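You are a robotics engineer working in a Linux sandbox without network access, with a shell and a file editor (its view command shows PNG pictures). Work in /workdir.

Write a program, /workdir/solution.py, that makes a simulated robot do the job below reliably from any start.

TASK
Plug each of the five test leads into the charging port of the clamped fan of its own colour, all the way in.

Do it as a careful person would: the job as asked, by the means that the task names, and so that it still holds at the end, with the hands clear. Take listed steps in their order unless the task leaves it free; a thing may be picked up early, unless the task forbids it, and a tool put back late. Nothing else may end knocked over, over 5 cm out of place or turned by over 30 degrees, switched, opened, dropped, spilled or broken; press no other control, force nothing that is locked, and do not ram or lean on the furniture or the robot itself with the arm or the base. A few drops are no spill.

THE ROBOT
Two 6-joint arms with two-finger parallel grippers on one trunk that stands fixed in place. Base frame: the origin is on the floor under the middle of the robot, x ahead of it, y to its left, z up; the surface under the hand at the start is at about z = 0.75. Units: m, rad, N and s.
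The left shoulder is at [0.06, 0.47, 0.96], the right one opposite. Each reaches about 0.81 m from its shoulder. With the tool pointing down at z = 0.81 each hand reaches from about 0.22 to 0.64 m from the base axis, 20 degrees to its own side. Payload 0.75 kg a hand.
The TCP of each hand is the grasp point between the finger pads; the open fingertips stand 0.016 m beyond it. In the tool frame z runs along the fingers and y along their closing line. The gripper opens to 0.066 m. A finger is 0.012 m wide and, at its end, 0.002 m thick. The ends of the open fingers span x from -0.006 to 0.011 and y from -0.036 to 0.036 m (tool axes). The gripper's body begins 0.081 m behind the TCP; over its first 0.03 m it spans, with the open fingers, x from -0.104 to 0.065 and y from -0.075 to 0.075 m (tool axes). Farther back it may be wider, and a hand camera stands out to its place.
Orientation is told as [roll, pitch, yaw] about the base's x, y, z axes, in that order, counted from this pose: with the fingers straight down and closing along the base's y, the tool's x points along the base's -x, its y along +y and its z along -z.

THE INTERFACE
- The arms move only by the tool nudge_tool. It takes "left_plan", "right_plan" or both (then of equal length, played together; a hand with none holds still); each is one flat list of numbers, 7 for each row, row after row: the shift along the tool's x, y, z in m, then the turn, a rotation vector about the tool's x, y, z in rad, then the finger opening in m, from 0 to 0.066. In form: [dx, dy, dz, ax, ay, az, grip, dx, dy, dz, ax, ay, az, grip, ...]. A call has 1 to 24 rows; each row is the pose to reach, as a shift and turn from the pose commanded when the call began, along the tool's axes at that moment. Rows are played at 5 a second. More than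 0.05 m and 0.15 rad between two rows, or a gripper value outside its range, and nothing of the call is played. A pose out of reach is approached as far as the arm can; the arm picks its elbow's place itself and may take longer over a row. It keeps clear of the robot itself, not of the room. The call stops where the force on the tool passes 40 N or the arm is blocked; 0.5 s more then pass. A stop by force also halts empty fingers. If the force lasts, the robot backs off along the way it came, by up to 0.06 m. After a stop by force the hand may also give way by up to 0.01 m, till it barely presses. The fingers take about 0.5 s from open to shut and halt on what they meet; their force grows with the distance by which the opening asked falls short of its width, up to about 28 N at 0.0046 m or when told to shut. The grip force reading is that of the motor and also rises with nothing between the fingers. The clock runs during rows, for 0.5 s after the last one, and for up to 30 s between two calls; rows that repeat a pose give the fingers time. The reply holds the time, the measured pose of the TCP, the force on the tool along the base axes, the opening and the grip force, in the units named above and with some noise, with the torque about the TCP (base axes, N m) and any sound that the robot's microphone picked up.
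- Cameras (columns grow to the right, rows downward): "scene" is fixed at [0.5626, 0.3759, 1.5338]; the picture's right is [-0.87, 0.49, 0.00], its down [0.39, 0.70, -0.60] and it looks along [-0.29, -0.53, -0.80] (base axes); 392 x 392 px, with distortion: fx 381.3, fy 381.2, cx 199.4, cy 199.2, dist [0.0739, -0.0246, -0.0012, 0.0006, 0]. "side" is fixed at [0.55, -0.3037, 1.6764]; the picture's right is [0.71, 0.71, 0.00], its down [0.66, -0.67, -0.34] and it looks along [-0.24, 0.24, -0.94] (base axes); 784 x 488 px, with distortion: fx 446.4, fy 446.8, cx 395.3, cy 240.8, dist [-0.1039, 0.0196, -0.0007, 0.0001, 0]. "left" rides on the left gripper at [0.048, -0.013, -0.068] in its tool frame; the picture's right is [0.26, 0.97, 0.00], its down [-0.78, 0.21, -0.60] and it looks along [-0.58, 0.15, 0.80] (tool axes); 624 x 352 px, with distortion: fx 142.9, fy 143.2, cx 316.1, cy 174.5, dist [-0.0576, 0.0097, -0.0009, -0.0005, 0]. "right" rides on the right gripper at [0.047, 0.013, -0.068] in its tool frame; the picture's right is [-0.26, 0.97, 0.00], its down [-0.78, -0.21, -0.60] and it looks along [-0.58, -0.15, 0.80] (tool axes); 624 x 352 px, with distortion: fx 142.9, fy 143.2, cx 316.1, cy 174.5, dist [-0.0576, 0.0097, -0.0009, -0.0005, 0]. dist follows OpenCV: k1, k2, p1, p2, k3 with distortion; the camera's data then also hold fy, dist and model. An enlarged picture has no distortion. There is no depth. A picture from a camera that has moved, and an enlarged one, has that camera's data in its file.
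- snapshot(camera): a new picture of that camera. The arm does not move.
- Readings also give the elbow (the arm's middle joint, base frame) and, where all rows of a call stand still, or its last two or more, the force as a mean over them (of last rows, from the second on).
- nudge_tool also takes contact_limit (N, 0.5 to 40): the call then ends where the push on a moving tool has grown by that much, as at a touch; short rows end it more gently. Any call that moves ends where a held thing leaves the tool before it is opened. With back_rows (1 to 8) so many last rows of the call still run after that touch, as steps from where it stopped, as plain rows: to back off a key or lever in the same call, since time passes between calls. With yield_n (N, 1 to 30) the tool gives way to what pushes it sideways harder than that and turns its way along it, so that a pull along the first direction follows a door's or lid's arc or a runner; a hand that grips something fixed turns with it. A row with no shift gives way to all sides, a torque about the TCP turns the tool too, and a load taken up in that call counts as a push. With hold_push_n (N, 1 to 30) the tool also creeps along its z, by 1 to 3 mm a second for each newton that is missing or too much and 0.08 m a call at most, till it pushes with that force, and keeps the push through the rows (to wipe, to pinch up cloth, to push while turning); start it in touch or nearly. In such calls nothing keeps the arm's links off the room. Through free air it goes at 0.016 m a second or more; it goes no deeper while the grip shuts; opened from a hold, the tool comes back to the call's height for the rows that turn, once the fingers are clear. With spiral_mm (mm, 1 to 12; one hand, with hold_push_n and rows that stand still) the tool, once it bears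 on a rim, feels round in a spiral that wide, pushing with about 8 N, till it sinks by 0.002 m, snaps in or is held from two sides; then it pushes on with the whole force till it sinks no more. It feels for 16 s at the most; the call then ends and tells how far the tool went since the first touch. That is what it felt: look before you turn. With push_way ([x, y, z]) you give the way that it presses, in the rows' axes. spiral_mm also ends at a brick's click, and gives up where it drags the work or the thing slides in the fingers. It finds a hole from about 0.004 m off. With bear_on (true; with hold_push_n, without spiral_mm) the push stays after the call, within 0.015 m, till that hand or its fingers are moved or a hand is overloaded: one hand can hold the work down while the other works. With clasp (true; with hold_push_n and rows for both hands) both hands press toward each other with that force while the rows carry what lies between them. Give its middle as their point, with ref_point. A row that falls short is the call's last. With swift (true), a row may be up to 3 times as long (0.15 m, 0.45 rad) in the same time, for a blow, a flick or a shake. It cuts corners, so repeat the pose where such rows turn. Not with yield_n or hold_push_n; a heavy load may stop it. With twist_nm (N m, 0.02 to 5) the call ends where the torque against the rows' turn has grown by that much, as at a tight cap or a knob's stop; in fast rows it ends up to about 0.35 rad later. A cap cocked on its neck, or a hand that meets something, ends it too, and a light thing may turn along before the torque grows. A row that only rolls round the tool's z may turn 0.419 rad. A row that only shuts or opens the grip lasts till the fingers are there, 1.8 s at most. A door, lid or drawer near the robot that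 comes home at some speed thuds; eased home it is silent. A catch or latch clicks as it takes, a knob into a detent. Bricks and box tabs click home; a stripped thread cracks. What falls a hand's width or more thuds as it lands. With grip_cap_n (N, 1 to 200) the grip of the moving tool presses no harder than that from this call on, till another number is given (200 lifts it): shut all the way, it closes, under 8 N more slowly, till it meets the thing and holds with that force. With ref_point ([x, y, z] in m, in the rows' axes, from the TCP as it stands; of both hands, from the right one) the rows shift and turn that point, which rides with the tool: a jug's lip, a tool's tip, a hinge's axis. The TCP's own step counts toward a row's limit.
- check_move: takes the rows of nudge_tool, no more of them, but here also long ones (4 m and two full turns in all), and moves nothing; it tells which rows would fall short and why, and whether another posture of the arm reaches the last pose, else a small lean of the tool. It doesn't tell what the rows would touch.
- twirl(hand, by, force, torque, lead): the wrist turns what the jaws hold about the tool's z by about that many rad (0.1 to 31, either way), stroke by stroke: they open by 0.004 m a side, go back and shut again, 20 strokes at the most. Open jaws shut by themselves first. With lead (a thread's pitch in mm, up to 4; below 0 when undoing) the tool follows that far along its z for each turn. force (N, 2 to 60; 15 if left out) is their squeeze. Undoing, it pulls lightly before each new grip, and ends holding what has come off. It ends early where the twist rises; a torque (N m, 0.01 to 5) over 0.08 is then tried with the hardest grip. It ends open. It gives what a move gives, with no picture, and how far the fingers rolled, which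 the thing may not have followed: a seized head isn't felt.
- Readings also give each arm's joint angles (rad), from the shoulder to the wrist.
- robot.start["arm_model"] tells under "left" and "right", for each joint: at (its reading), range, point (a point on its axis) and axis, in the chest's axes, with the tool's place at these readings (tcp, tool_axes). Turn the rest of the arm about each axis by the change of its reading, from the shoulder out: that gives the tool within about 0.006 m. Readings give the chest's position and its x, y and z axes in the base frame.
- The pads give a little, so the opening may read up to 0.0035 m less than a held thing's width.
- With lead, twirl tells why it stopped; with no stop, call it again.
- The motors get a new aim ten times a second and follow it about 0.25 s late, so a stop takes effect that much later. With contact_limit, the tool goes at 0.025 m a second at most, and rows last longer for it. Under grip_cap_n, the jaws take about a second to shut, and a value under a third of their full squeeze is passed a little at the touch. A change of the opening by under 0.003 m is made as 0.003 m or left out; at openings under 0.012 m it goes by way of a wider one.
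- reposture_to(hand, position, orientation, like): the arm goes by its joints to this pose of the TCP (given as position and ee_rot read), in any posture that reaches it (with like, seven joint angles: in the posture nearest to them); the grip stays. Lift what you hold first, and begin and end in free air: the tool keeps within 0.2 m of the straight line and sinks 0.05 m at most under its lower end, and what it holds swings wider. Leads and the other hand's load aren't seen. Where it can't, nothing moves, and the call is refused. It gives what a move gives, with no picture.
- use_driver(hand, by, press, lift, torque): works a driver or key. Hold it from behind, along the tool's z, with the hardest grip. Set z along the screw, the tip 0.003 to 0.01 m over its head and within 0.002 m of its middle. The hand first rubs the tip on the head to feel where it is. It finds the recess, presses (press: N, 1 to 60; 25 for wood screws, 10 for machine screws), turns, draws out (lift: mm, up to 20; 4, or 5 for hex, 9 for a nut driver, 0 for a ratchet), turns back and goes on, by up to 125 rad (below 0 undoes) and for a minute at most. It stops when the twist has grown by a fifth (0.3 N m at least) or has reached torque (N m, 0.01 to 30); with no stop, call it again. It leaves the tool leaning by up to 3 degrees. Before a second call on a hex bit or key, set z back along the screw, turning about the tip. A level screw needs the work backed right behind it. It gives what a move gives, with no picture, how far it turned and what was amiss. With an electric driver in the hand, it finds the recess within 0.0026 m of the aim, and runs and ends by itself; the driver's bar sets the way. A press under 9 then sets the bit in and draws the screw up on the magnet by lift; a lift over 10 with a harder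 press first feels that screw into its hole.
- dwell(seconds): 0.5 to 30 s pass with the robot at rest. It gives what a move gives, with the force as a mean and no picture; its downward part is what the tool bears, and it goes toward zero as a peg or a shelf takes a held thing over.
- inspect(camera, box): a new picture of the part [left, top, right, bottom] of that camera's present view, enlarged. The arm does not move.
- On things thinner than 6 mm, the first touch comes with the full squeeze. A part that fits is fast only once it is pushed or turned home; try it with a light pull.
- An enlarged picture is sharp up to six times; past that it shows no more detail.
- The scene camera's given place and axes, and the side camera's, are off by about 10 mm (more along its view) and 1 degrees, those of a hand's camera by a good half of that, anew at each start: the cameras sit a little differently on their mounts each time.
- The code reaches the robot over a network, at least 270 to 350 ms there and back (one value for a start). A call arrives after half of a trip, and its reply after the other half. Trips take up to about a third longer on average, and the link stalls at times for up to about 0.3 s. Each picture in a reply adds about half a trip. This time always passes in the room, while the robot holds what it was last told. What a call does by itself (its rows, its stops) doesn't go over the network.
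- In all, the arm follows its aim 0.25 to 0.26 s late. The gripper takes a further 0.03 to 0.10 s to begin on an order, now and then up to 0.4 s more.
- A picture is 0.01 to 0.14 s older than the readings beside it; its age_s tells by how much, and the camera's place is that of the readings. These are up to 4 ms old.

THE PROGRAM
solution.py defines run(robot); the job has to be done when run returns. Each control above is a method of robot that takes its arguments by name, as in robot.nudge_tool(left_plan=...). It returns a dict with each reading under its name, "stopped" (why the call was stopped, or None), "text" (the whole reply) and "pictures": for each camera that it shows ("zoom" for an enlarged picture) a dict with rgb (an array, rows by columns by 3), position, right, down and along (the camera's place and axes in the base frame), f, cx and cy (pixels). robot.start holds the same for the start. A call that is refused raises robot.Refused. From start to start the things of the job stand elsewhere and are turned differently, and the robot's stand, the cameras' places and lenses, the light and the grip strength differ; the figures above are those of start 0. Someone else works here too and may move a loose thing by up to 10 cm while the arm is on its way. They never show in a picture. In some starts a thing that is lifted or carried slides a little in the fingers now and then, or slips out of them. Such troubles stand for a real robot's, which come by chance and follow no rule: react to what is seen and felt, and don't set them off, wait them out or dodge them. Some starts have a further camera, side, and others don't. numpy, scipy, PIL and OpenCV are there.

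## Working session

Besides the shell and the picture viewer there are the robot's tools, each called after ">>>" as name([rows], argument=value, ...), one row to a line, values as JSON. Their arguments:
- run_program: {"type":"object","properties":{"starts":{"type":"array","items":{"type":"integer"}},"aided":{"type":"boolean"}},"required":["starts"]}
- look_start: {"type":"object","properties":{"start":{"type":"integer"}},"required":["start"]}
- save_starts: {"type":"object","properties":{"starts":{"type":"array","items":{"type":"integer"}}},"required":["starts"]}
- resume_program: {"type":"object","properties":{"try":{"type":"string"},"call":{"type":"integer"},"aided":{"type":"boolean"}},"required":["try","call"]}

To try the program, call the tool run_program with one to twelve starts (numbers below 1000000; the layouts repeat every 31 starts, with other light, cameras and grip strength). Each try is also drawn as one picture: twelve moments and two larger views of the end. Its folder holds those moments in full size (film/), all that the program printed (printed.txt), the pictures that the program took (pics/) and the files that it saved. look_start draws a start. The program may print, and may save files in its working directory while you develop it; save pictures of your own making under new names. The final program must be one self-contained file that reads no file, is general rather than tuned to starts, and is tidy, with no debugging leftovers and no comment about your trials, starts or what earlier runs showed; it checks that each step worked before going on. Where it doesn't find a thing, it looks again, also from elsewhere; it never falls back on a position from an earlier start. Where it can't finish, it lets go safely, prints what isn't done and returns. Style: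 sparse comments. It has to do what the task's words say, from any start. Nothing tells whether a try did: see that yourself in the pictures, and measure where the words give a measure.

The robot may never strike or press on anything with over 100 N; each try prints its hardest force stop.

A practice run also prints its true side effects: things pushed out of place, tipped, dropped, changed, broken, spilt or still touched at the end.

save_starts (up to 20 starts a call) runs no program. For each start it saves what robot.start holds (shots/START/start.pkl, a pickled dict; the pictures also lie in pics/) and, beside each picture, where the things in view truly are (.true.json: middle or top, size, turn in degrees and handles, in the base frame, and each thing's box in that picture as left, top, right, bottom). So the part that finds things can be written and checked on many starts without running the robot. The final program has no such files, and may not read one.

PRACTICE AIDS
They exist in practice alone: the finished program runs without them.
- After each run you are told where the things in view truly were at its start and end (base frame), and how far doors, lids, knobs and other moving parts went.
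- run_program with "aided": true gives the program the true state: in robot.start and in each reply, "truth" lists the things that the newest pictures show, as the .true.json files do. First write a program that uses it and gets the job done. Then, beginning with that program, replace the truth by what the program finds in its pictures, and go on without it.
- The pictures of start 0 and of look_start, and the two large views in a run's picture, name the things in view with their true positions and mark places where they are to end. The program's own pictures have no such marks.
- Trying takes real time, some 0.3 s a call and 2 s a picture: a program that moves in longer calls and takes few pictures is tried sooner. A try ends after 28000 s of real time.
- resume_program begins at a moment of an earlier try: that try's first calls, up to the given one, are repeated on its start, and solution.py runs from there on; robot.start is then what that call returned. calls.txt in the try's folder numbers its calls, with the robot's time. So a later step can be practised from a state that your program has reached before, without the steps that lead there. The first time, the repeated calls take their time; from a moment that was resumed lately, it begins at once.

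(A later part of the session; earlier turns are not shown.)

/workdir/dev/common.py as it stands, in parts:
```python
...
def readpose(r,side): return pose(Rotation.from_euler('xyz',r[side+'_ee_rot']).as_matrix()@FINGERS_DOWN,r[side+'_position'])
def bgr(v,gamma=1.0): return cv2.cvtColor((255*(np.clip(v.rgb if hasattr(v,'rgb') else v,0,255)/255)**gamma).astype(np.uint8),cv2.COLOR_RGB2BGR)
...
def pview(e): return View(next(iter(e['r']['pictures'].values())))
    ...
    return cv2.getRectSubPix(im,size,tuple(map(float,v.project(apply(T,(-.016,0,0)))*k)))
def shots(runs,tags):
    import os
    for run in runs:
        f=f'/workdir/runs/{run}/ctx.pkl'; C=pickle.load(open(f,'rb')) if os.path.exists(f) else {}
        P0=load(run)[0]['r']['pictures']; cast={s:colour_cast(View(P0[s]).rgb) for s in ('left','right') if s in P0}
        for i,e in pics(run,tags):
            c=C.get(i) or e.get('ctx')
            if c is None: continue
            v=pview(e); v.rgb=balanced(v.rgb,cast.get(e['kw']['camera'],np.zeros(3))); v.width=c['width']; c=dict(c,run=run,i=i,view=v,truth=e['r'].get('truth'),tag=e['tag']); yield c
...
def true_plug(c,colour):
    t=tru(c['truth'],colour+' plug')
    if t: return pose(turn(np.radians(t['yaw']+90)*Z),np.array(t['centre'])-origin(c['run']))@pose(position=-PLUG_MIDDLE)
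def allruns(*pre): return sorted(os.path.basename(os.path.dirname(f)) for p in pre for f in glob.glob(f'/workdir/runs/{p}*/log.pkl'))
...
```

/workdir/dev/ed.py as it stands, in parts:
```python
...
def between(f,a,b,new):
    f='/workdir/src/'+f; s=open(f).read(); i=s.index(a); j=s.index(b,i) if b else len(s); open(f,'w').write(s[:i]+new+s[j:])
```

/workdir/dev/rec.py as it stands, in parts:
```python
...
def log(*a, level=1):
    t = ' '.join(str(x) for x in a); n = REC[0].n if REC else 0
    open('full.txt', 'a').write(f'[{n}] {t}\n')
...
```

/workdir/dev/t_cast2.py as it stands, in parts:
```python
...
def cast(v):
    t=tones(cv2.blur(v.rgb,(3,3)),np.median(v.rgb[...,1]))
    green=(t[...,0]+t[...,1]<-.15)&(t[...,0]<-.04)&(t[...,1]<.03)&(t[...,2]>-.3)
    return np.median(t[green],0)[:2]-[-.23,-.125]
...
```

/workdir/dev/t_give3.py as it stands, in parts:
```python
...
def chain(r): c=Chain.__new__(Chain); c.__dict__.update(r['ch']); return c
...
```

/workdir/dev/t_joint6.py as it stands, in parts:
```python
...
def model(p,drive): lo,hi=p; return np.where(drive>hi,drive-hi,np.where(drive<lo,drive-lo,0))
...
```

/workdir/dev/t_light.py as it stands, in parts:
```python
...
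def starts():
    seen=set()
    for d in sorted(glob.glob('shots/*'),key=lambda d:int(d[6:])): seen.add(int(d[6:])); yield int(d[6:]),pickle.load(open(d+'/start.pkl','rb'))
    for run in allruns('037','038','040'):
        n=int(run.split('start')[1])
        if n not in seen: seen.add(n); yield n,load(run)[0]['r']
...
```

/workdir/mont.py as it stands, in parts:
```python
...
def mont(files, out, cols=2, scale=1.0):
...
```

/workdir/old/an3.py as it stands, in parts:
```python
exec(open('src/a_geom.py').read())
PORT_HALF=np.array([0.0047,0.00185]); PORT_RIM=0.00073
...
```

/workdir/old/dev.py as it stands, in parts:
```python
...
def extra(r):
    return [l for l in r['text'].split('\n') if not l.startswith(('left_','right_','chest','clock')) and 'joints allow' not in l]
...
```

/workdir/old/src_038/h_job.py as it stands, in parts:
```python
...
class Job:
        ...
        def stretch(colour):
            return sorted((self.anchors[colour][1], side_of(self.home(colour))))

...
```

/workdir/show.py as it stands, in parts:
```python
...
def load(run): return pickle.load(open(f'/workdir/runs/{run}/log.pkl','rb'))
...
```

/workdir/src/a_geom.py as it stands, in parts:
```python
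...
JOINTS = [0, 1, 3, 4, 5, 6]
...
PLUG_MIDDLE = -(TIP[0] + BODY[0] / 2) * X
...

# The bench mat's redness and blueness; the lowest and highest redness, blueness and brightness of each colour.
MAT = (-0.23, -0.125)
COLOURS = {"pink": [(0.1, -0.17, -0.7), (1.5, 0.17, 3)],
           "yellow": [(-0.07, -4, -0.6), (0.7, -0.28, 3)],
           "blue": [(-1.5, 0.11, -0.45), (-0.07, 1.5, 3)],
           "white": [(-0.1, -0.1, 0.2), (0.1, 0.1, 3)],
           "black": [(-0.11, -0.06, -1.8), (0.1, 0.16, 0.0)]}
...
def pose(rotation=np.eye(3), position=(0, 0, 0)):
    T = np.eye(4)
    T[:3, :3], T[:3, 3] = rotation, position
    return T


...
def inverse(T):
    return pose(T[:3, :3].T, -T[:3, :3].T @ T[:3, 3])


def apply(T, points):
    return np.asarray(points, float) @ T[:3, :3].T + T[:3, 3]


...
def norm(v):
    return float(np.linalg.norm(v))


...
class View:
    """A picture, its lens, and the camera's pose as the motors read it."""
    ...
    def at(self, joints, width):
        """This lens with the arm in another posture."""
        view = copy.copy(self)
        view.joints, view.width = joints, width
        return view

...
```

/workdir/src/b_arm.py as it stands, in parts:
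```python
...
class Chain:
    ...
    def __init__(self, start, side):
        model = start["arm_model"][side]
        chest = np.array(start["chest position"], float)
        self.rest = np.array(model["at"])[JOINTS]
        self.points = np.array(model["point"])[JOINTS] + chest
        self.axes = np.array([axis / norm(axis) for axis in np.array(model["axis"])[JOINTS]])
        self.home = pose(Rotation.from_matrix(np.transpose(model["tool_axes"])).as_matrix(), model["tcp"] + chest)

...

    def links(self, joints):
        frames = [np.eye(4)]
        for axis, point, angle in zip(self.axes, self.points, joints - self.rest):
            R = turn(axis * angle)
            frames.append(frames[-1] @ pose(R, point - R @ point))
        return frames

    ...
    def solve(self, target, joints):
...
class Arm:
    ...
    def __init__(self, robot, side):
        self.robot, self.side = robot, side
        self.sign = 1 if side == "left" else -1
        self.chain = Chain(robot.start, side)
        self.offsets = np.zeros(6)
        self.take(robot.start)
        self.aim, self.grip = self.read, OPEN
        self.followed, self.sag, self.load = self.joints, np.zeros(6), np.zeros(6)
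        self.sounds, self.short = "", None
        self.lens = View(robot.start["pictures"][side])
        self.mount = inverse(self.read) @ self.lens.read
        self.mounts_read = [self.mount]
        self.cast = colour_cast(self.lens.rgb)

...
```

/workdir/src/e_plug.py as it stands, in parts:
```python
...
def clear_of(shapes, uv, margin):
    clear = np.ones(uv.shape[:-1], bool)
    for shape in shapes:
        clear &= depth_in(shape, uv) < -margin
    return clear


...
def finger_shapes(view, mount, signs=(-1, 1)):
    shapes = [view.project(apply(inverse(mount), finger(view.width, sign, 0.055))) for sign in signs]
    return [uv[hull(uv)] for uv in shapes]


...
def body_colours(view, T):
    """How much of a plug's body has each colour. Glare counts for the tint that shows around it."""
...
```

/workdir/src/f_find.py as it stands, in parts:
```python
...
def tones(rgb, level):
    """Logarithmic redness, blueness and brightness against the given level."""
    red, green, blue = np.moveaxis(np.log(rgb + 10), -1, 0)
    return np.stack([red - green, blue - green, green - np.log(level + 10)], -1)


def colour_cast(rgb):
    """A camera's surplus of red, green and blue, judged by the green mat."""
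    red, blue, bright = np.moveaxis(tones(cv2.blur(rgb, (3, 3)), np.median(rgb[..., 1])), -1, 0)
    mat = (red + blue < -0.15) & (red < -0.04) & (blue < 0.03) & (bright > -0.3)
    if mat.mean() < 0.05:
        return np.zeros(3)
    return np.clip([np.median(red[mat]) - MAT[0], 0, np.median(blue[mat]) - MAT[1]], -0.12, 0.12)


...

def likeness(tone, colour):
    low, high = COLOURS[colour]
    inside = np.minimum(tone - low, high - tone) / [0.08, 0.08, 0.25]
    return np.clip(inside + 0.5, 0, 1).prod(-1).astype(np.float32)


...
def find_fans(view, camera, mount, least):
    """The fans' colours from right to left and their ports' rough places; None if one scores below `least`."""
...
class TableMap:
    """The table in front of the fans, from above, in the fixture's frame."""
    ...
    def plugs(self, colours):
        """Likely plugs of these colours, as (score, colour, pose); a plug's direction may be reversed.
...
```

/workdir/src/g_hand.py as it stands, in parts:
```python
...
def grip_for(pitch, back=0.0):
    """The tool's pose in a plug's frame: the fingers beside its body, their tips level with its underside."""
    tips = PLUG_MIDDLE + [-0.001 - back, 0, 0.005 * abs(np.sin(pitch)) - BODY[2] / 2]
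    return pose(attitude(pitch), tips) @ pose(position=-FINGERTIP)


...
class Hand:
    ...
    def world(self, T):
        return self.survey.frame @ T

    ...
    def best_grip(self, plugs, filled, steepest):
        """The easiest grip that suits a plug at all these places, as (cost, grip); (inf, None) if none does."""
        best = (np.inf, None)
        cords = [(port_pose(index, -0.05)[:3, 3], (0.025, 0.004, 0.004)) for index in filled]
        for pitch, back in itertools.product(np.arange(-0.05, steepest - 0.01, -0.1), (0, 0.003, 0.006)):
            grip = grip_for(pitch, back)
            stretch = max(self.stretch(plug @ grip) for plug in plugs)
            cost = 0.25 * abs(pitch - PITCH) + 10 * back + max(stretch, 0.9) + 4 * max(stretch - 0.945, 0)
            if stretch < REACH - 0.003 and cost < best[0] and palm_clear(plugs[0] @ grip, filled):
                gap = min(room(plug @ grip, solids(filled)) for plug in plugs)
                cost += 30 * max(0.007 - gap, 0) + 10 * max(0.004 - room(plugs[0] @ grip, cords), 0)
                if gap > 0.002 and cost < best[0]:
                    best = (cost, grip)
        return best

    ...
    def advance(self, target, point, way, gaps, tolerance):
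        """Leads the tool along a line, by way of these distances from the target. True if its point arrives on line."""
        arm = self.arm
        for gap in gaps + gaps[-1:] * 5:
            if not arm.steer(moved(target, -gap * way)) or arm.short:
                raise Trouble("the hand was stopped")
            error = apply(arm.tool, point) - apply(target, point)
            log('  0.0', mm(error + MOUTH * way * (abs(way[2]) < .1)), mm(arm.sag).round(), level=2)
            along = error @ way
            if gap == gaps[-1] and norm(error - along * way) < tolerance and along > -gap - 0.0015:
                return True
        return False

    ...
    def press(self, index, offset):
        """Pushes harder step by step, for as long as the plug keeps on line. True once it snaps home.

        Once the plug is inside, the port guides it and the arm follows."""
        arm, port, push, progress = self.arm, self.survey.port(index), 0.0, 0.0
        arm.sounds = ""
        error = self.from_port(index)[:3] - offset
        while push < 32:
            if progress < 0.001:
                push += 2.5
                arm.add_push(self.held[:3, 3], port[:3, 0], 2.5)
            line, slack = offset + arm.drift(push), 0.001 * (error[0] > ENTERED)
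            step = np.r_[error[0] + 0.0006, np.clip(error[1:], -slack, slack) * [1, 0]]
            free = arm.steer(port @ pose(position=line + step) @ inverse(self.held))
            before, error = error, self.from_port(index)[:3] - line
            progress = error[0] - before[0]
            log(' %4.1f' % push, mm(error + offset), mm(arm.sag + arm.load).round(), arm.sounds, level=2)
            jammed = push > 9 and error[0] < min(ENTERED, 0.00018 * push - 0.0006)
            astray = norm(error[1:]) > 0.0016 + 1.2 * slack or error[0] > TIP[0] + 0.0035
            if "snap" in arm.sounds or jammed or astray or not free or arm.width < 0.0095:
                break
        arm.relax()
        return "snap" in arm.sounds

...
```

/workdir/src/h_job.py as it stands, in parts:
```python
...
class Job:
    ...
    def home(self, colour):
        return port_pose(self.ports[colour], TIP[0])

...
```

View /workdir/v/a.png

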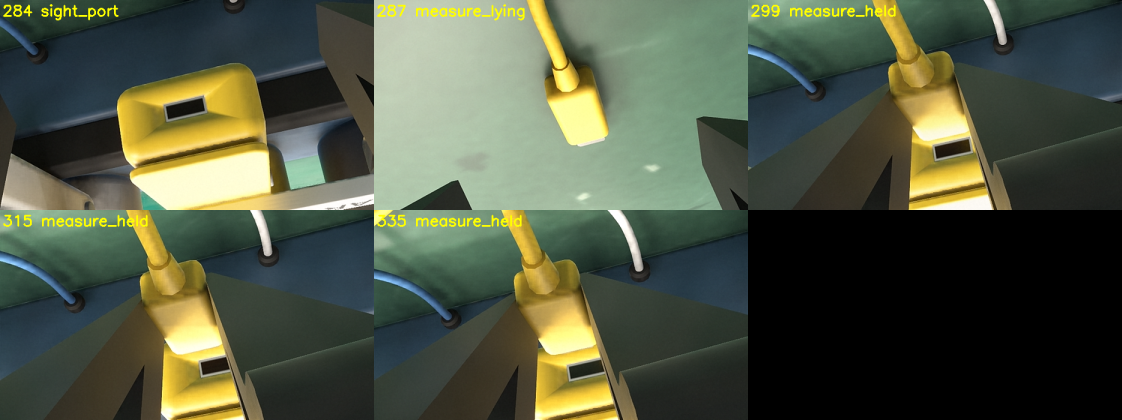

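```bash
cd /workdir; cat dev/replay.py dev/mkres.py | head -70; cat > dev/t_x.py <<'E'
from dev.common import *
import re,collections
s=load('040_start98')[0]['r']
for side in('left','right'): print(side,np.round(s['arm_model'][side]['range'],2).tolist())
nums=lambda s:[float(x) for x in re.findall(r'-?\d+\.?\d*',s)]
K=collections.Counter(); stall=[]
for run in allruns('033','035','037','038','040'):
    if run=='037_start17': continue
    seq=[]
    for l in open(f'runs/{run}/full.txt'):
        t=l.split('] ',1)[1]; w=t.split()
        if w[0] in('held',): seq=[]
        elif re.match(r'\d+\.\d$',w[0]): seq.append(nums(t)[:4])
        elif w[0]=='push':
            a=np.array(seq); pressed=(a[:,0]>0).any(); k=('ok' if w[1]=='True' else 'press' if pressed else 'lead'); K[k]+=1
            lead=a[a[:,0]==0]
            if k=='ok': stall.append((len(lead),*lead[-1,1:]))
            elif run!='040_start98': print(run[-7:],k,len(lead),lead[-1,1:],'->',a[-1] if pressed else lead[4:,1:].tolist())
            seq=[]
print(K); A=np.array(stall); print(np.percentile(A,[1,10,50,90,99],axis=0))
E
python3 -m dev.t_x | cut -c1-230
```

```text
"""Replays a run's own solution.py against its logged replies; stores picture contexts in runs/RUN/ctx.pkl."""
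import sys,pickle,os
def replay(run):
    d=f'/workdir/runs/{run}'; L=pickle.load(open(d+'/log.pkl','rb')); ns={}
    exec(compile(open(d+'/solution.py').read(),'sol','exec'),ns)
    class End(BaseException): pass
    class Fake:
        Refused=type('Refused',(Exception,),{}); start=L[0]['r']; n=0
        def __getattr__(s,name):
            def call(**kw):
                s.n+=1
                if s.n>=len(L): raise End
                assert L[s.n]['name']==name,(s.n,name); return L[s.n]['r']
            return call
    F=Fake(); C={}; ns['log']=lambda *a,**k:None
    look=ns['Arm'].look
    def hook(arm,*a,**k):
        v=look(arm,*a,**k); fr=sys._getframe(1); loc={}
        while fr and fr.f_code.co_filename=='sol':
            for key in ('self','plug','colour','index'):
                if key in fr.f_locals: loc.setdefault(key,fr.f_locals[key])
            fr=fr.f_back
        h=loc.pop('self')
        if getattr(h,'survey',None): C[F.n]=dict(camera=h.local(arm.camera(v)),mount=arm.mount,width=v.width,frame=h.survey.frame,held=h.held,side=arm.side,**loc)
        return v
    ns['Arm'].look=hook
    try: ns['main'](F)
    except End: pass
    pickle.dump(C,open(d+'/ctx.pkl','wb'))
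for r in sys.argv[1:]: replay(r)
"""usage: mkres RUN CALL side -> dev/emb.py with resume(R) giving an Arm as it was after that call"""
from dev.t_joint import *
run,n,side=sys.argv[1],int(sys.argv[2]),sys.argv[3]
c=[c for c in calls(run) if c['i']<=n and c['side']==side][-1]; S=load(run)[0]['r']
pic={k:(np.zeros((352,624,3),np.uint8) if k=='rgb' else v) for k,v in S['pictures'][side].items()}
import zlib,base64
st=dict({k:v for k,v in S.items() if k not in('pictures','truth')},pictures={side:pic})
blob=base64.b64encode(zlib.compress(pickle.dumps((st,c['aim'].tolist(),float(c['grip']))))).decode()
open('/workdir/dev/emb.py','w').write(f'''BLOB={blob!r}
def resume(R):
    st,aim,grip=pickle.loads(zlib.decompress(base64.b64decode(BLOB))); now=R.start; R.start=st
    arm=Arm(R,{side!r}); R.start=now; arm.take(now); arm.aim=np.array(aim); arm.grip=grip
    return arm
''')
left [[-3.05, 3.05], [-1.82, 1.22], [0.0, 0.0], [0.03, 3.11], [-3.05, 3.05], [-1.83, 2.2], [-3.05, 3.05]]
right [[-3.05, 3.05], [-1.82, 1.22], [0.0, 0.0], [0.03, 3.11], [-3.05, 3.05], [-1.83, 2.2], [-3.05, 3.05]]
start36 lead 11 [-0.7  1.3 -0.5] -> [[-2.0, 1.5, 0.4], [-0.9, 1.6, 0.3], [-0.9, 1.6, -1.3], [-0.7, 1.4, -1.1], [-0.6, 1.1, -0.4], [-1.2, 0.7, -0.4], [-0.7, 1.3, -0.5]]
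start36 lead 11 [-0.7  1.8  3. ] -> [[-1.1, 1.7, 0.9], [-0.8, -0.9, -3.5], [-0.8, 0.2, -4.6], [-0.6, -0.0, -3.8], [-0.7, 0.0, -3.1], [-0.6, 1.6, -0.4], [-0.7, 1.8, 3.0]]
start36 lead 11 [-0.4  1.1 -0.5] -> [[-2.0, 1.3, 0.3], [-1.8, 1.5, 0.4], [-0.7, 0.8, -2.6], [-1.1, 0.3, -0.4], [-0.6, 1.2, -0.4], [-0.6, 1.0, -0.5], [-0.4, 1.1, -0.5]]
start36 lead 11 [-0.6  1.4 -0.4] -> [[-2.2, 0.6, -0.4], [-0.9, 1.8, -0.4], [-0.8, 2.0, -0.4], [-0.7, 0.9, -0.5], [-0.8, 1.0, -0.4], [-0.5, 1.4, -0.5], [-0.6, 1.4, -0.4]]
start37 lead 11 [ 0.1  1.1 -0.3] -> [[-1.6, 0.3, -0.1], [-0.1, 1.5, -0.7], [-0.4, 1.1, -0.4], [-0.4, 1.1, -0.4], [-0.4, 1.0, -0.4], [0.1, 1.2, -0.4], [0.1, 1.1, -0.3]]
start39 lead 11 [-0.1 -1.1 -0.3] -> [[-1.6, -0.0, -0.6], [-0.6, -1.2, -0.4], [-1.0, -1.1, -0.4], [-0.5, -1.4, -0.3], [-0.4, -1.4, -0.3], [-0.1, -1.2, -0.3], [-0.1, -1.1, -0.3]]
start68 press 7 [-0.1 -0.1 -0.8] -> [10.   0.7 -0.  -0.2]
start13 press 8 [ 0.   0.6 -0.4] -> [ 7.5  1.4 -1.6 -0.4]
start16 lead 11 [-0.2 -1.5  0.6] -> [[-1.8, -0.1, 0.1], [-1.1, -1.7, 0.6], [-0.7, -1.7, 0.7], [-0.6, -1.7, 0.7], [-0.6, -1.6, 0.5], [-0.2, -1.5, 0.7], [-0.2, -1.5, 0.6]]
start16 lead 11 [-0.3 -1.   0.3] -> [[-1.8, -1.3, -0.1], [-1.4, -1.3, 0.4], [-1.3, -1.3, 0.4], [-1.0, -1.4, 0.2], [-0.9, -1.3, 0.3], [0.0, -1.3, 0.2], [-0.3, -1.0, 0.3]]
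start44 lead 11 [-0.3  0.9  0.4] -> [[-1.5, -0.8, -0.6], [-0.6, 0.8, 0.3], [-0.3, 1.4, 0.6], [-0.3, 1.4, 0.6], [-0.5, 0.9, 0.5], [-0.3, 0.9, 0.5], [-0.3, 0.9, 0.4]]
start47 lead 11 [ 0.1 -0.5  0.9] -> [[-1.7, 0.3, -0.1], [-0.2, -1.0, -0.4], [0.0, -0.8, -1.3], [-0.2, -0.4, -1.7], [0.4, 0.6, -1.1], [0.2, 0.4, -1.4], [0.1, -0.5, 0.9]]
tart100 press 7 [-0.4 -0.1 -0.3] -> [ 2.5  1.6  1.7 -0.2]
start95 press 10 [-0.8  0.2 -0.8] -> [10.   1.  -1.4 -0.6]
Counter({'ok': 180, 'lead': 25, 'press': 11})
[[ 6.    -1.2   -0.821 -0.721]
 [ 6.    -0.71  -0.6   -0.5  ]
 [ 6.    -0.3    0.1   -0.1  ]
 [ 9.     0.3    0.7    0.3  ]
 [11.     0.842  0.9    0.521]]
```

```bash
cd /workdir; cat > dev/t_x.py <<'E'
from dev.common import *
np.set_printoptions(precision=2)
L=load('040_start98')
for n in (286,293,299,470,475,476,480,490,500,504):
    e=L[n]; r=e['r']
    if 'right_position' in r: print(n,e['tag'],np.array(r['right_position']),np.array(r['right_ee_rot']),np.array(r['right_joint angles']),[x[:150] for x in extra(r)][:1])
print(np.round(L[0]['r']['arm_model']['right']['point'],3),np.round(L[0]['r']['arm_model']['right']['axis'],2),L[0]['r']['arm_model']['right']['at'])
J=[]
for run in allruns('035','037','038','040'):
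    if run in('040_start98','037_start17'): continue
    for e in load(run):
        if e['name']=='nudge_tool':
            for s in('left','right'):
                if s+'_plan' in e['kw']: J.append(np.array(e['r'][s+'_joint angles'])*([1]*7 if s=='left' else [-1,1,1,1,-1,1,-1]))
print(np.percentile(J,[0,1,50,99,100],axis=0))
E
python3 -m dev.t_x | cut -c1-260; grep -E "lying|seen" runs/040_start98/full.txt | tail -16
```

```text
286 travel [ 0.38 -0.16  0.8 ] [-0.02 -0.65 -0.38] [ 1.05  0.56  0.    1.85 -0.89  0.88  2.07] []
293 steer [ 0.39 -0.17  0.77] [-0.03 -0.65 -0.38] [ 1.    0.64  0.    1.83 -0.96  0.83  2.12] []
470 travel [ 0.31 -0.19  0.88] [-0.04 -0.65  0.21] [ 1.13  0.08  0.    2.29 -1.01  0.63  1.73] []
476 travel [ 0.31 -0.23  0.89] [ 0.51 -0.62 -0.19] [ 0.9  -0.11  0.    2.59 -1.96  0.24  2.81] []
480 travel [ 0.33 -0.21  0.85] [ 0.48 -0.61 -0.17] [ 0.87  0.09  0.    2.49 -2.25  0.27  3.07] ['right hand out of reach, approached as far as the arm can: row 1 (row 1: joint 6 at its end (1 is at the shoulder); short by 0.021 m and 0.017 rad)']
490 grasp [ 0.36 -0.19  0.83] [ 0.44 -0.61 -0.16] [ 0.86  0.24  0.    2.37 -2.25  0.28  3.07] ['right hand out of reach, approached as far as the arm can: row 1 (row 1: joint 6 at its end (1 is at the shoulder); short by 0.03 m and 0.035 rad)']
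500 steer [ 0.38 -0.18  0.81] [ 0.42 -0.6  -0.15] [ 0.85  0.35  0.    2.29 -2.25  0.28  3.06] ['right hand out of reach, approached as far as the arm can: row 1 (row 1: joint 6 at its end (1 is at the shoulder); short by 0.02 m and 0.035 rad)']
504 steer [ 0.38 -0.18  0.8 ] [ 0.41 -0.6  -0.14] [ 0.84  0.37  0.    2.27 -2.26  0.29  3.06] ['right hand out of reach, approached as far as the arm can: row 1 (row 1: joint 6 at its end (1 is at the shoulder); short by 0.03 m and 0.052 rad)']
[[ 0.06 -0.47 -0.05]
 [ 0.06 -0.47  0.  ]
 [ 0.06 -0.47  0.  ]
 [ 0.17 -0.31  0.24]
 [ 0.29 -0.15  0.24]
 [ 0.35 -0.07  0.24]
 [ 0.34 -0.07  0.14]] [[ 0.    0.    1.  ]
 [-0.81  0.58  0.  ]
 [ 0.    0.    0.  ]
 [-0.81  0.58  0.  ]
 [ 0.58  0.81  0.02]
 [-0.81  0.58  0.  ]
 [-0.02 -0.02 -1.  ]] [0.94789, 0.48101, 0.0, 1.06867, 0.00209, 1.61583, 0.94056]
[[-1.38 -0.37  0.    0.67 -0.78  0.18 -2.29]
 [-1.23 -0.37  0.    0.85 -0.69  0.3  -2.01]
 [-0.73  0.53  0.    1.65  0.28  0.83 -1.  ]
 [ 1.25  1.03  0.    2.4   0.98  1.32  1.59]
 [ 1.37  1.08  0.    2.51  1.26  1.7   1.77]]
[194] lying 0.97 [-67.6 139.   -0.8] [ 0.01  0.   -0.02]
[248] lying 0.96 [-55.3  17.   -0.2] [-0.    0.   -0.03]
[287] lying 0.93 [ -50.3 -222.3    0. ] [ 0.01 -0.   -0.4 ]
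[466]   seen yellow 1.0 [ -58.5 -217.5] 0.2
[472] lying 0.93 [ -56.1 -213.2    2.6] [0.7  0.   0.12]
[484] lying 0.93 [ -57.  -213.     2.6] [0.69 0.01 0.13]
[508]   seen yellow 1.0 [ -58.5 -217.5] 0.2
[514] lying 0.94 [ -56.2 -213.3    2.5] [0.7  0.   0.13]
[526] lying 0.93 [ -56.9 -212.9    2.5] [0.69 0.01 0.13]
[551]   seen yellow 1.0 [ -58.5 -217.5] 0.0
[557] lying 0.93 [ -56.2 -214.     2.3] [ 0.68 -0.01  0.13]
[569] lying 0.91 [ -57.3 -213.4    2.7] [0.68 0.02 0.13]
[589]   seen yellow 1.0 [ -58.5 -217.5] 0.2
[595] lying 0.94 [ -56.7 -213.5    2.4] [0.7  0.   0.12]
[763]   seen yellow 1.0 [ -57. -219.] 0.2
[769] lying 0.94 [ -55.6 -214.1    2.6] [0.7  0.01 0.15]
```

```bash
cd /workdir; cp -r src old/src_040; python3 - <<'P'
from dev.ed import *
H='h_job.py'; G='g_hand.py'; B='b_arm.py'; F='f_find.py'
sub(G,'''        """Leads the tool along a line, by way of these distances from the target. True if its point arrives on line."""
        arm = self.arm
        for gap in gaps + gaps[-1:] * 5:
''','''        """Leads the tool along a line, by way of these distances from the target. True if its point arrives on line.

        The tolerance widens if the last step has to be repeated, as it does when something holds the point aside."""
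        arm = self.arm
        for gap, give in zip(gaps + gaps[-1:] * 5, [1] * len(gaps) + [1.4, 1.7, 2, 2, 2]):
''')
sub(G,"""            if gap == gaps[-1] and norm(error - along * way) < tolerance and along > -gap - 0.0015:
""","""            aside = (error - along * way) / [give, give, np.sqrt(give)]
            if gap == gaps[-1] and norm(aside) < tolerance and along > -gap - 0.0015 * give:
""")
sub(G,"astray = norm(error[1:]) > 0.0016 + 1.2 * slack","astray = norm(error[1:] / [1.4, 1]) > 0.0016 + 1.2 * slack")
sub(B,"""        self.rest = np.array(model["at"])[JOINTS]
""","""        self.rest, self.ranges = np.array(model["at"])[JOINTS], np.array(model["range"])[JOINTS]
""")
sub(B,"""    def links(self, joints):
""","""    def wrist_allows(self, tool):
        \"\"\"Whether this pose leaves the wrist's joints well within their ranges.\"\"\"
        joints = self.solve(tool, self.rest)
        return np.all(((joints > self.ranges[:, 0] + 0.4) & (joints < self.ranges[:, 1] - 0.4))[3:])

    def links(self, joints):
""")
sub(G,"""                if gap > 0.002 and cost < best[0]:
""","""                if gap > 0.002 and cost < best[0] and self.arm.chain.wrist_allows(self.world(plugs[0] @ grip)):
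""")
# cast
sub(B,"self.cast = colour_cast(self.lens.rgb)","self.cast = colour_cast(self.lens.at(self.joints, self.width), self.mount)")
between(F,"def colour_cast(","def likeness(",'''def colour_cast(view, mount):
    """A camera's surplus of red, green and blue: roughly by the grey fingers, then by the green mat."""
    rgb, uv = cv2.blur(view.rgb, (3, 3)), np.moveaxis(np.indices(view.size).T, 0, 0)
    grey = np.median(rgb[~clear_of(finger_shapes(view, mount), uv, -8)], 0) + 1
    rough = np.log(grey / grey[1]) - FINGER_TINT
    red, blue, bright = np.moveaxis(tones(balanced(rgb, rough), np.median(rgb[..., 1])), -1, 0)
    mat = (red + blue < -0.15) & (red < -0.04) & (blue < 0.03) & (bright > -0.3)
    if mat.mean() < 0.05:
        return rough
    return rough + [np.median(red[mat]) - MAT[0], 0, np.median(blue[mat]) - MAT[1]]


def balanced(rgb, cast):
    """The picture without its cast. An overexposed channel is taken to be as bright as any other."""
    plain = rgb * np.exp(-cast)
    overexposed = np.clip((rgb - 225) / 25, 0, 1)
    return np.clip(plain + overexposed * (plain.max(-1, keepdims=True) - plain), 0, 255).astype(np.float32)


'''.replace("np.moveaxis(np.indices(view.size).T, 0, 0)","np.indices(view.size).T"))
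sub('a_geom.py',"""# The bench mat's redness and blueness; the lowest and highest redness, blueness and brightness of each colour.
MAT = (-0.23, -0.125)
""","""# The redness and blueness of the mat and the fingers; each colour's lowest and highest redness, blueness, brightness.
MAT, FINGER_TINT = (-0.23, -0.125), np.array([-0.05, 0, -0.02])
""")
sub('../dev/common.py',"cast={s:colour_cast(View(P0[s]).rgb) for s in ('left','right') if s in P0}","cast={s:cast_of(load(run)[0]['r'],s) for s in ('left','right') if s in P0}")
sub('../dev/common.py',"def shots(","def cast_of(r,s):\n    v=View(r['pictures'][s]); v.width=r[s+'_width']; return colour_cast(v,inverse(readpose(r,s))@v.read)\ndef shots(")
P
cat > dev/t_x.py <<'E'
from dev.common import *
old={}; exec(''.join(open(f).read() for f in sorted(glob.glob('old/src_040/[a-f]*.py'))),old)
S=pickle.load(open('dev/starts.pkl','rb')); D=[]
for n,s in S.items():
    for side in ('left','right'):
        a=cast_of(s,side); b=old['colour_cast'](View(s['pictures'][side]).rgb); D.append((n,*(a-b)[[0,2]],*a[[0,2]]))
D=np.array(D); np.set_printoptions(precision=3); print(np.percentile(D[:,1:],[0,1,10,50,90,99,100],axis=0)); print(D[np.argsort(-np.abs(D[:,1:3]).max(1))[:4]])
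L=load('040_start102'); c=cast_of(L[0]['r'],'left'); ims=[]
for i in (9,11,17):
    v=pview(L[i]); v.rgb=balanced(v.rgb,c); v.width=.066; mount=inverse(readpose(L[0]['r'],'left'))@View(L[0]['r']['pictures']['left']).read
    print([ (l,(f:=find_fans(v,v.read,mount,l)) and f[0]) for l in (.35,.25,.15,.05)]); ims.append(bgr(v)[:180,80:380])
mont(ims,'v/a.png',3,1.5)
E
python3 -m dev.t_x
```

```text
[[-0.017 -0.272 -0.129 -0.272]
 [-0.014 -0.012 -0.084 -0.103]
 [-0.007 -0.007 -0.036 -0.068]
 [ 0.001  0.     0.006 -0.011]
 [ 0.009  0.007  0.064  0.043]
 [ 0.018  0.012  0.108  0.082]
 [ 0.436  0.014  0.436  0.103]]
[[102.      0.436  -0.272   0.436  -0.272]
 [199.      0.02   -0.      0.129  -0.072]
 [155.      0.018  -0.006   0.134  -0.1  ]
 [ 16.      0.018   0.007   0.069  -0.011]]
[(0.35, ['blue', 'white', 'yellow', 'black', 'pink']), (0.25, ['blue', 'white', 'yellow', 'black', 'pink']), (0.15, ['blue', 'white', 'yellow', 'black', 'pink']), (0.05, ['blue', 'white', 'yellow', 'black', 'pink'])]
[(0.35, None), (0.25, None), (0.15, ['blue', 'white', 'yellow', 'black', 'pink']), (0.05, ['blue', 'white', 'yellow', 'black', 'pink'])]
[(0.35, ['blue', 'white', 'yellow', 'black', 'pink']), (0.25, ['blue', 'white', 'yellow', 'black', 'pink']), (0.15, ['blue', 'white', 'yellow', 'black', 'pink']), (0.05, ['blue', 'white', 'yellow', 'black', 'pink'])]
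```

View /workdir/v/a.png

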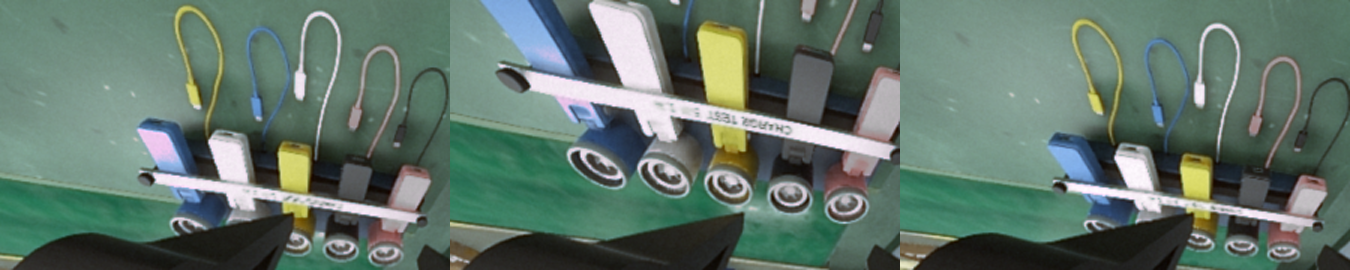

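```bash
cd /workdir; cat > dev/t_bal.py <<'E'
from dev.common import *
import collections
old={}; exec(''.join(open(f).read() for f in sorted(glob.glob('old/src_040/[a-f]*.py'))),old)
def lift(lo,hi):
    def f(rgb,cast):
        plain=rgb*np.exp(-cast); o=np.clip((rgb-lo)/(hi-lo),0,1); return np.clip(plain+o*(plain.max(-1,keepdims=True)-plain),0,255).astype(np.float32)
    return f
def split(rgb,cast):
    mild=np.clip(cast,-.12,.12); return old['balanced'](rgb,mild)
V=dict(old=old['balanced'],l225=lift(225,250),l240=lift(240,252))
R=collections.defaultdict(list)
for run in allruns('033','035','038','040'):
    L=load(run); cast={s:cast_of(L[0]['r'],s) for s in('left','right')}
    for i,e in enumerate(L):
        c=e.get('ctx')
        if not c or e['tag'] not in('scan','measure_lying','measure_held'): continue
        c=dict(c,run=run,truth=e['r'].get('truth'))
        if not c['truth']: continue
        for name,f in V.items():
            v=pview(e); v.rgb=f(v.rgb,cast[c['side']]); v.width=c['width']
            if e['tag']=='scan':
                if i>70: continue
                best={}
                for sc,col,p in TableMap(v,c['camera'],c['mount'],[]).plugs(list(COLOURS)):
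                    tp=true_plug(c,col)
                    if tp is None: continue
                    k=(col,norm((apply(tp,PLUG_MIDDLE)-apply(p,PLUG_MIDDLE))[:2])<.012); best[k]=max(best.get(k,0),sc)
                for col in COLOURS:
                    if abs(dict(yellow=-1,blue=-1,white=0,pink=1,black=1)[col]-(1 if c['side']=='left' else -1))<2: R[name,'scan',col].append((best.get((col,True),0),best.get((col,False),0)))
            else:
                col=c['colour']; T=true_plug(c,col) if e['tag']=='measure_lying' else None
                if e['tag']=='measure_held': T=inverse(c['mount'])@c['held']
                elif T is None or T[2,3]>-.055: continue
                else: T=inverse(c['camera'])@T
                s=body_colours(v,T); R[name,e['tag'][8:],col].append((s[col],max(x for k,x in s.items() if k!=col)))
np.set_printoptions(precision=2)
for k in sorted(R,key=lambda k:k[::-1]):
    if k[2] in('black','blue') and k[1]!='scan': continue
    A=np.array(R[k]); print(k,len(A),np.percentile(A[:,0],[0,5,25,50]),np.percentile(A[:,1],[50,95,100]))
E
time python3 -m dev.t_bal
```

```text
('l225', 'scan', 'black') 31 [0.88 0.95 0.98 0.99] [0.36 0.45 0.52]
('l240', 'scan', 'black') 31 [0.88 0.95 0.98 0.99] [0.36 0.45 0.52]
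('old', 'scan', 'black') 31 [0.88 0.95 0.98 0.99] [0.36 0.46 0.53]
('l225', 'scan', 'blue') 31 [0.68 0.77 0.97 0.99] [0.55 0.87 0.89]
('l240', 'scan', 'blue') 31 [0.69 0.77 0.97 0.99] [0.55 0.87 0.89]
('old', 'scan', 'blue') 31 [0.69 0.77 0.97 0.99] [0.55 0.87 0.89]
('l225', 'held', 'pink') 86 [0.79 0.87 0.9  0.93] [0.   0.02 0.03]
('l240', 'held', 'pink') 86 [0.79 0.87 0.9  0.93] [0.   0.02 0.03]
('old', 'held', 'pink') 86 [0.79 0.87 0.9  0.93] [0.   0.02 0.03]
('l225', 'lying', 'pink') 58 [0.83 0.85 0.89 0.91] [0.   0.01 0.02]
('l240', 'lying', 'pink') 58 [0.83 0.85 0.89 0.91] [0.   0.01 0.02]
('old', 'lying', 'pink') 58 [0.83 0.85 0.89 0.91] [0.   0.02 0.02]
('l225', 'scan', 'pink') 31 [0.75 0.77 0.85 0.92] [0.55 0.55 0.56]
('l240', 'scan', 'pink') 31 [0.75 0.77 0.85 0.92] [0.55 0.55 0.56]
('old', 'scan', 'pink') 31 [0.76 0.77 0.88 0.92] [0.55 0.56 0.67]
('l225', 'held', 'white') 59 [0.35 0.4  0.51 0.8 ] [0.07 0.31 0.43]
('l240', 'held', 'white') 59 [0.35 0.4  0.51 0.8 ] [0.07 0.31 0.43]
('old', 'held', 'white') 59 [0.35 0.4  0.51 0.79] [0.07 0.31 0.43]
('l225', 'lying', 'white') 31 [0.   0.35 0.76 0.81] [0.08 0.15 0.2 ]
('l240', 'lying', 'white') 31 [0.   0.35 0.76 0.81] [0.08 0.15 0.2 ]
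('old', 'lying', 'white') 31 [0.   0.35 0.76 0.81] [0.08 0.15 0.2 ]
('l225', 'scan', 'white') 62 [0.44 0.49 0.94 0.98] [0.37 0.68 0.78]
('l240', 'scan', 'white') 62 [0.44 0.49 0.94 0.98] [0.36 0.64 0.7 ]
('old', 'scan', 'white') 62 [0.44 0.49 0.94 0.98] [0.37 0.64 0.72]
('l225', 'held', 'yellow') 114 [0.59 0.73 0.87 0.92] [0.   0.   0.02]
('l240', 'held', 'yellow') 114 [0.58 0.73 0.87 0.92] [0.   0.   0.02]
('old', 'held', 'yellow') 114 [0.58 0.72 0.87 0.92] [0.   0.   0.02]
('l225', 'lying', 'yellow') 63 [0.46 0.59 0.84 0.88] [0.   0.   0.01]
('l240', 'lying', 'yellow') 63 [0.46 0.59 0.84 0.88] [0.   0.   0.01]
('old', 'lying', 'yellow') 63 [0.49 0.61 0.83 0.88] [0.   0.01 0.01]
('l225', 'scan', 'yellow') 31 [0.   0.89 0.99 1.  ] [0.58 0.66 0.7 ]
('l240', 'scan', 'yellow') 31 [0.   0.89 0.99 1.  ] [0.58 0.66 0.7 ]
('old', 'scan', 'yellow') 31 [0.   0.89 0.99 1.  ] [0.58 0.66 0.7 ]
real	4m44.158s
user	4m41.911s
sys	0m1.971s
```

```bash
cd /workdir; python3 - <<'P'
from dev.ed import *
H='h_job.py'
sub('f_find.py',"(rgb - 225) / 25","(rgb - 240) / 12")
P
cat > dev/t_x.py <<'E'
from dev.common import *
np.set_printoptions(precision=3)
s=load('040_start98')[0]['r']
class R: start=s; Refused=KeyError
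job=Job(R)
class Sv: pass
for x in (.353,.403,.453,.503):
  for y in (-.1,-.05,0,.05,.1):
    out=[]
    for h in job.hands: h.survey=Sv(); h.survey.frame=pose(position=(x,y,.8165))
    job.ports=dict(blue=0,white=1,yellow=2,black=3,pink=4)
    print(x,y,' | '.join(c[:3]+' '+' '.join('%.3f'%h.stretch(job.home(c)@grip_for(-.55)) for h in job.hands) for c in job.ports))
E
python3 -m dev.t_x
```

```text
0.353 -0.1 blu 1.239 0.705 | whi 1.111 0.705 | yel 0.984 0.705 | bla 0.858 0.796 | pin 0.735 0.921
0.353 -0.05 blu 1.158 0.705 | whi 1.031 0.705 | yel 0.905 0.750 | bla 0.781 0.874 | pin 0.705 0.999
0.353 0 blu 1.079 0.705 | whi 0.952 0.705 | yel 0.827 0.827 | bla 0.705 0.952 | pin 0.705 1.079
0.353 0.05 blu 0.999 0.705 | whi 0.874 0.781 | yel 0.750 0.905 | bla 0.705 1.031 | pin 0.705 1.159
0.353 0.1 blu 0.921 0.735 | whi 0.796 0.858 | yel 0.705 0.984 | bla 0.705 1.111 | pin 0.705 1.239
0.403 -0.1 blu 1.260 0.505 | whi 1.134 0.604 | yel 1.010 0.713 | bla 0.889 0.829 | pin 0.770 0.949
0.403 -0.05 blu 1.181 0.565 | whi 1.056 0.671 | yel 0.934 0.785 | bla 0.814 0.904 | pin 0.699 1.026
0.403 0 blu 1.103 0.630 | whi 0.980 0.741 | yel 0.859 0.859 | bla 0.741 0.980 | pin 0.630 1.103
0.403 0.05 blu 1.026 0.699 | whi 0.904 0.814 | yel 0.785 0.934 | bla 0.671 1.057 | pin 0.565 1.181
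0.403 0.1 blu 0.949 0.770 | whi 0.829 0.889 | yel 0.713 1.010 | bla 0.604 1.134 | pin 0.506 1.260
0.453 -0.1 blu 1.286 0.568 | whi 1.163 0.657 | yel 1.043 0.758 | bla 0.925 0.868 | pin 0.812 0.983
0.453 -0.05 blu 1.209 0.621 | whi 1.087 0.719 | yel 0.969 0.826 | bla 0.854 0.940 | pin 0.745 1.058
0.453 0 blu 1.133 0.681 | whi 1.013 0.785 | yel 0.897 0.897 | bla 0.785 1.013 | pin 0.681 1.133
0.453 0.05 blu 1.058 0.745 | whi 0.940 0.854 | yel 0.826 0.969 | bla 0.719 1.088 | pin 0.621 1.209
0.453 0.1 blu 0.983 0.812 | whi 0.868 0.925 | yel 0.758 1.043 | bla 0.657 1.163 | pin 0.568 1.286
0.503 -0.1 blu 1.317 0.634 | whi 1.197 0.715 | yel 1.080 0.809 | bla 0.968 0.913 | pin 0.860 1.023
0.503 -0.05 blu 1.242 0.683 | whi 1.124 0.773 | yel 1.009 0.873 | bla 0.900 0.981 | pin 0.797 1.095
0.503 0 blu 1.168 0.738 | whi 1.052 0.835 | yel 0.940 0.940 | bla 0.835 1.052 | pin 0.738 1.168
0.503 0.05 blu 1.095 0.797 | whi 0.981 0.900 | yel 0.873 1.009 | bla 0.773 1.124 | pin 0.683 1.242
0.503 0.1 blu 1.023 0.860 | whi 0.913 0.968 | yel 0.809 1.080 | bla 0.715 1.197 | pin 0.634 1.317
```

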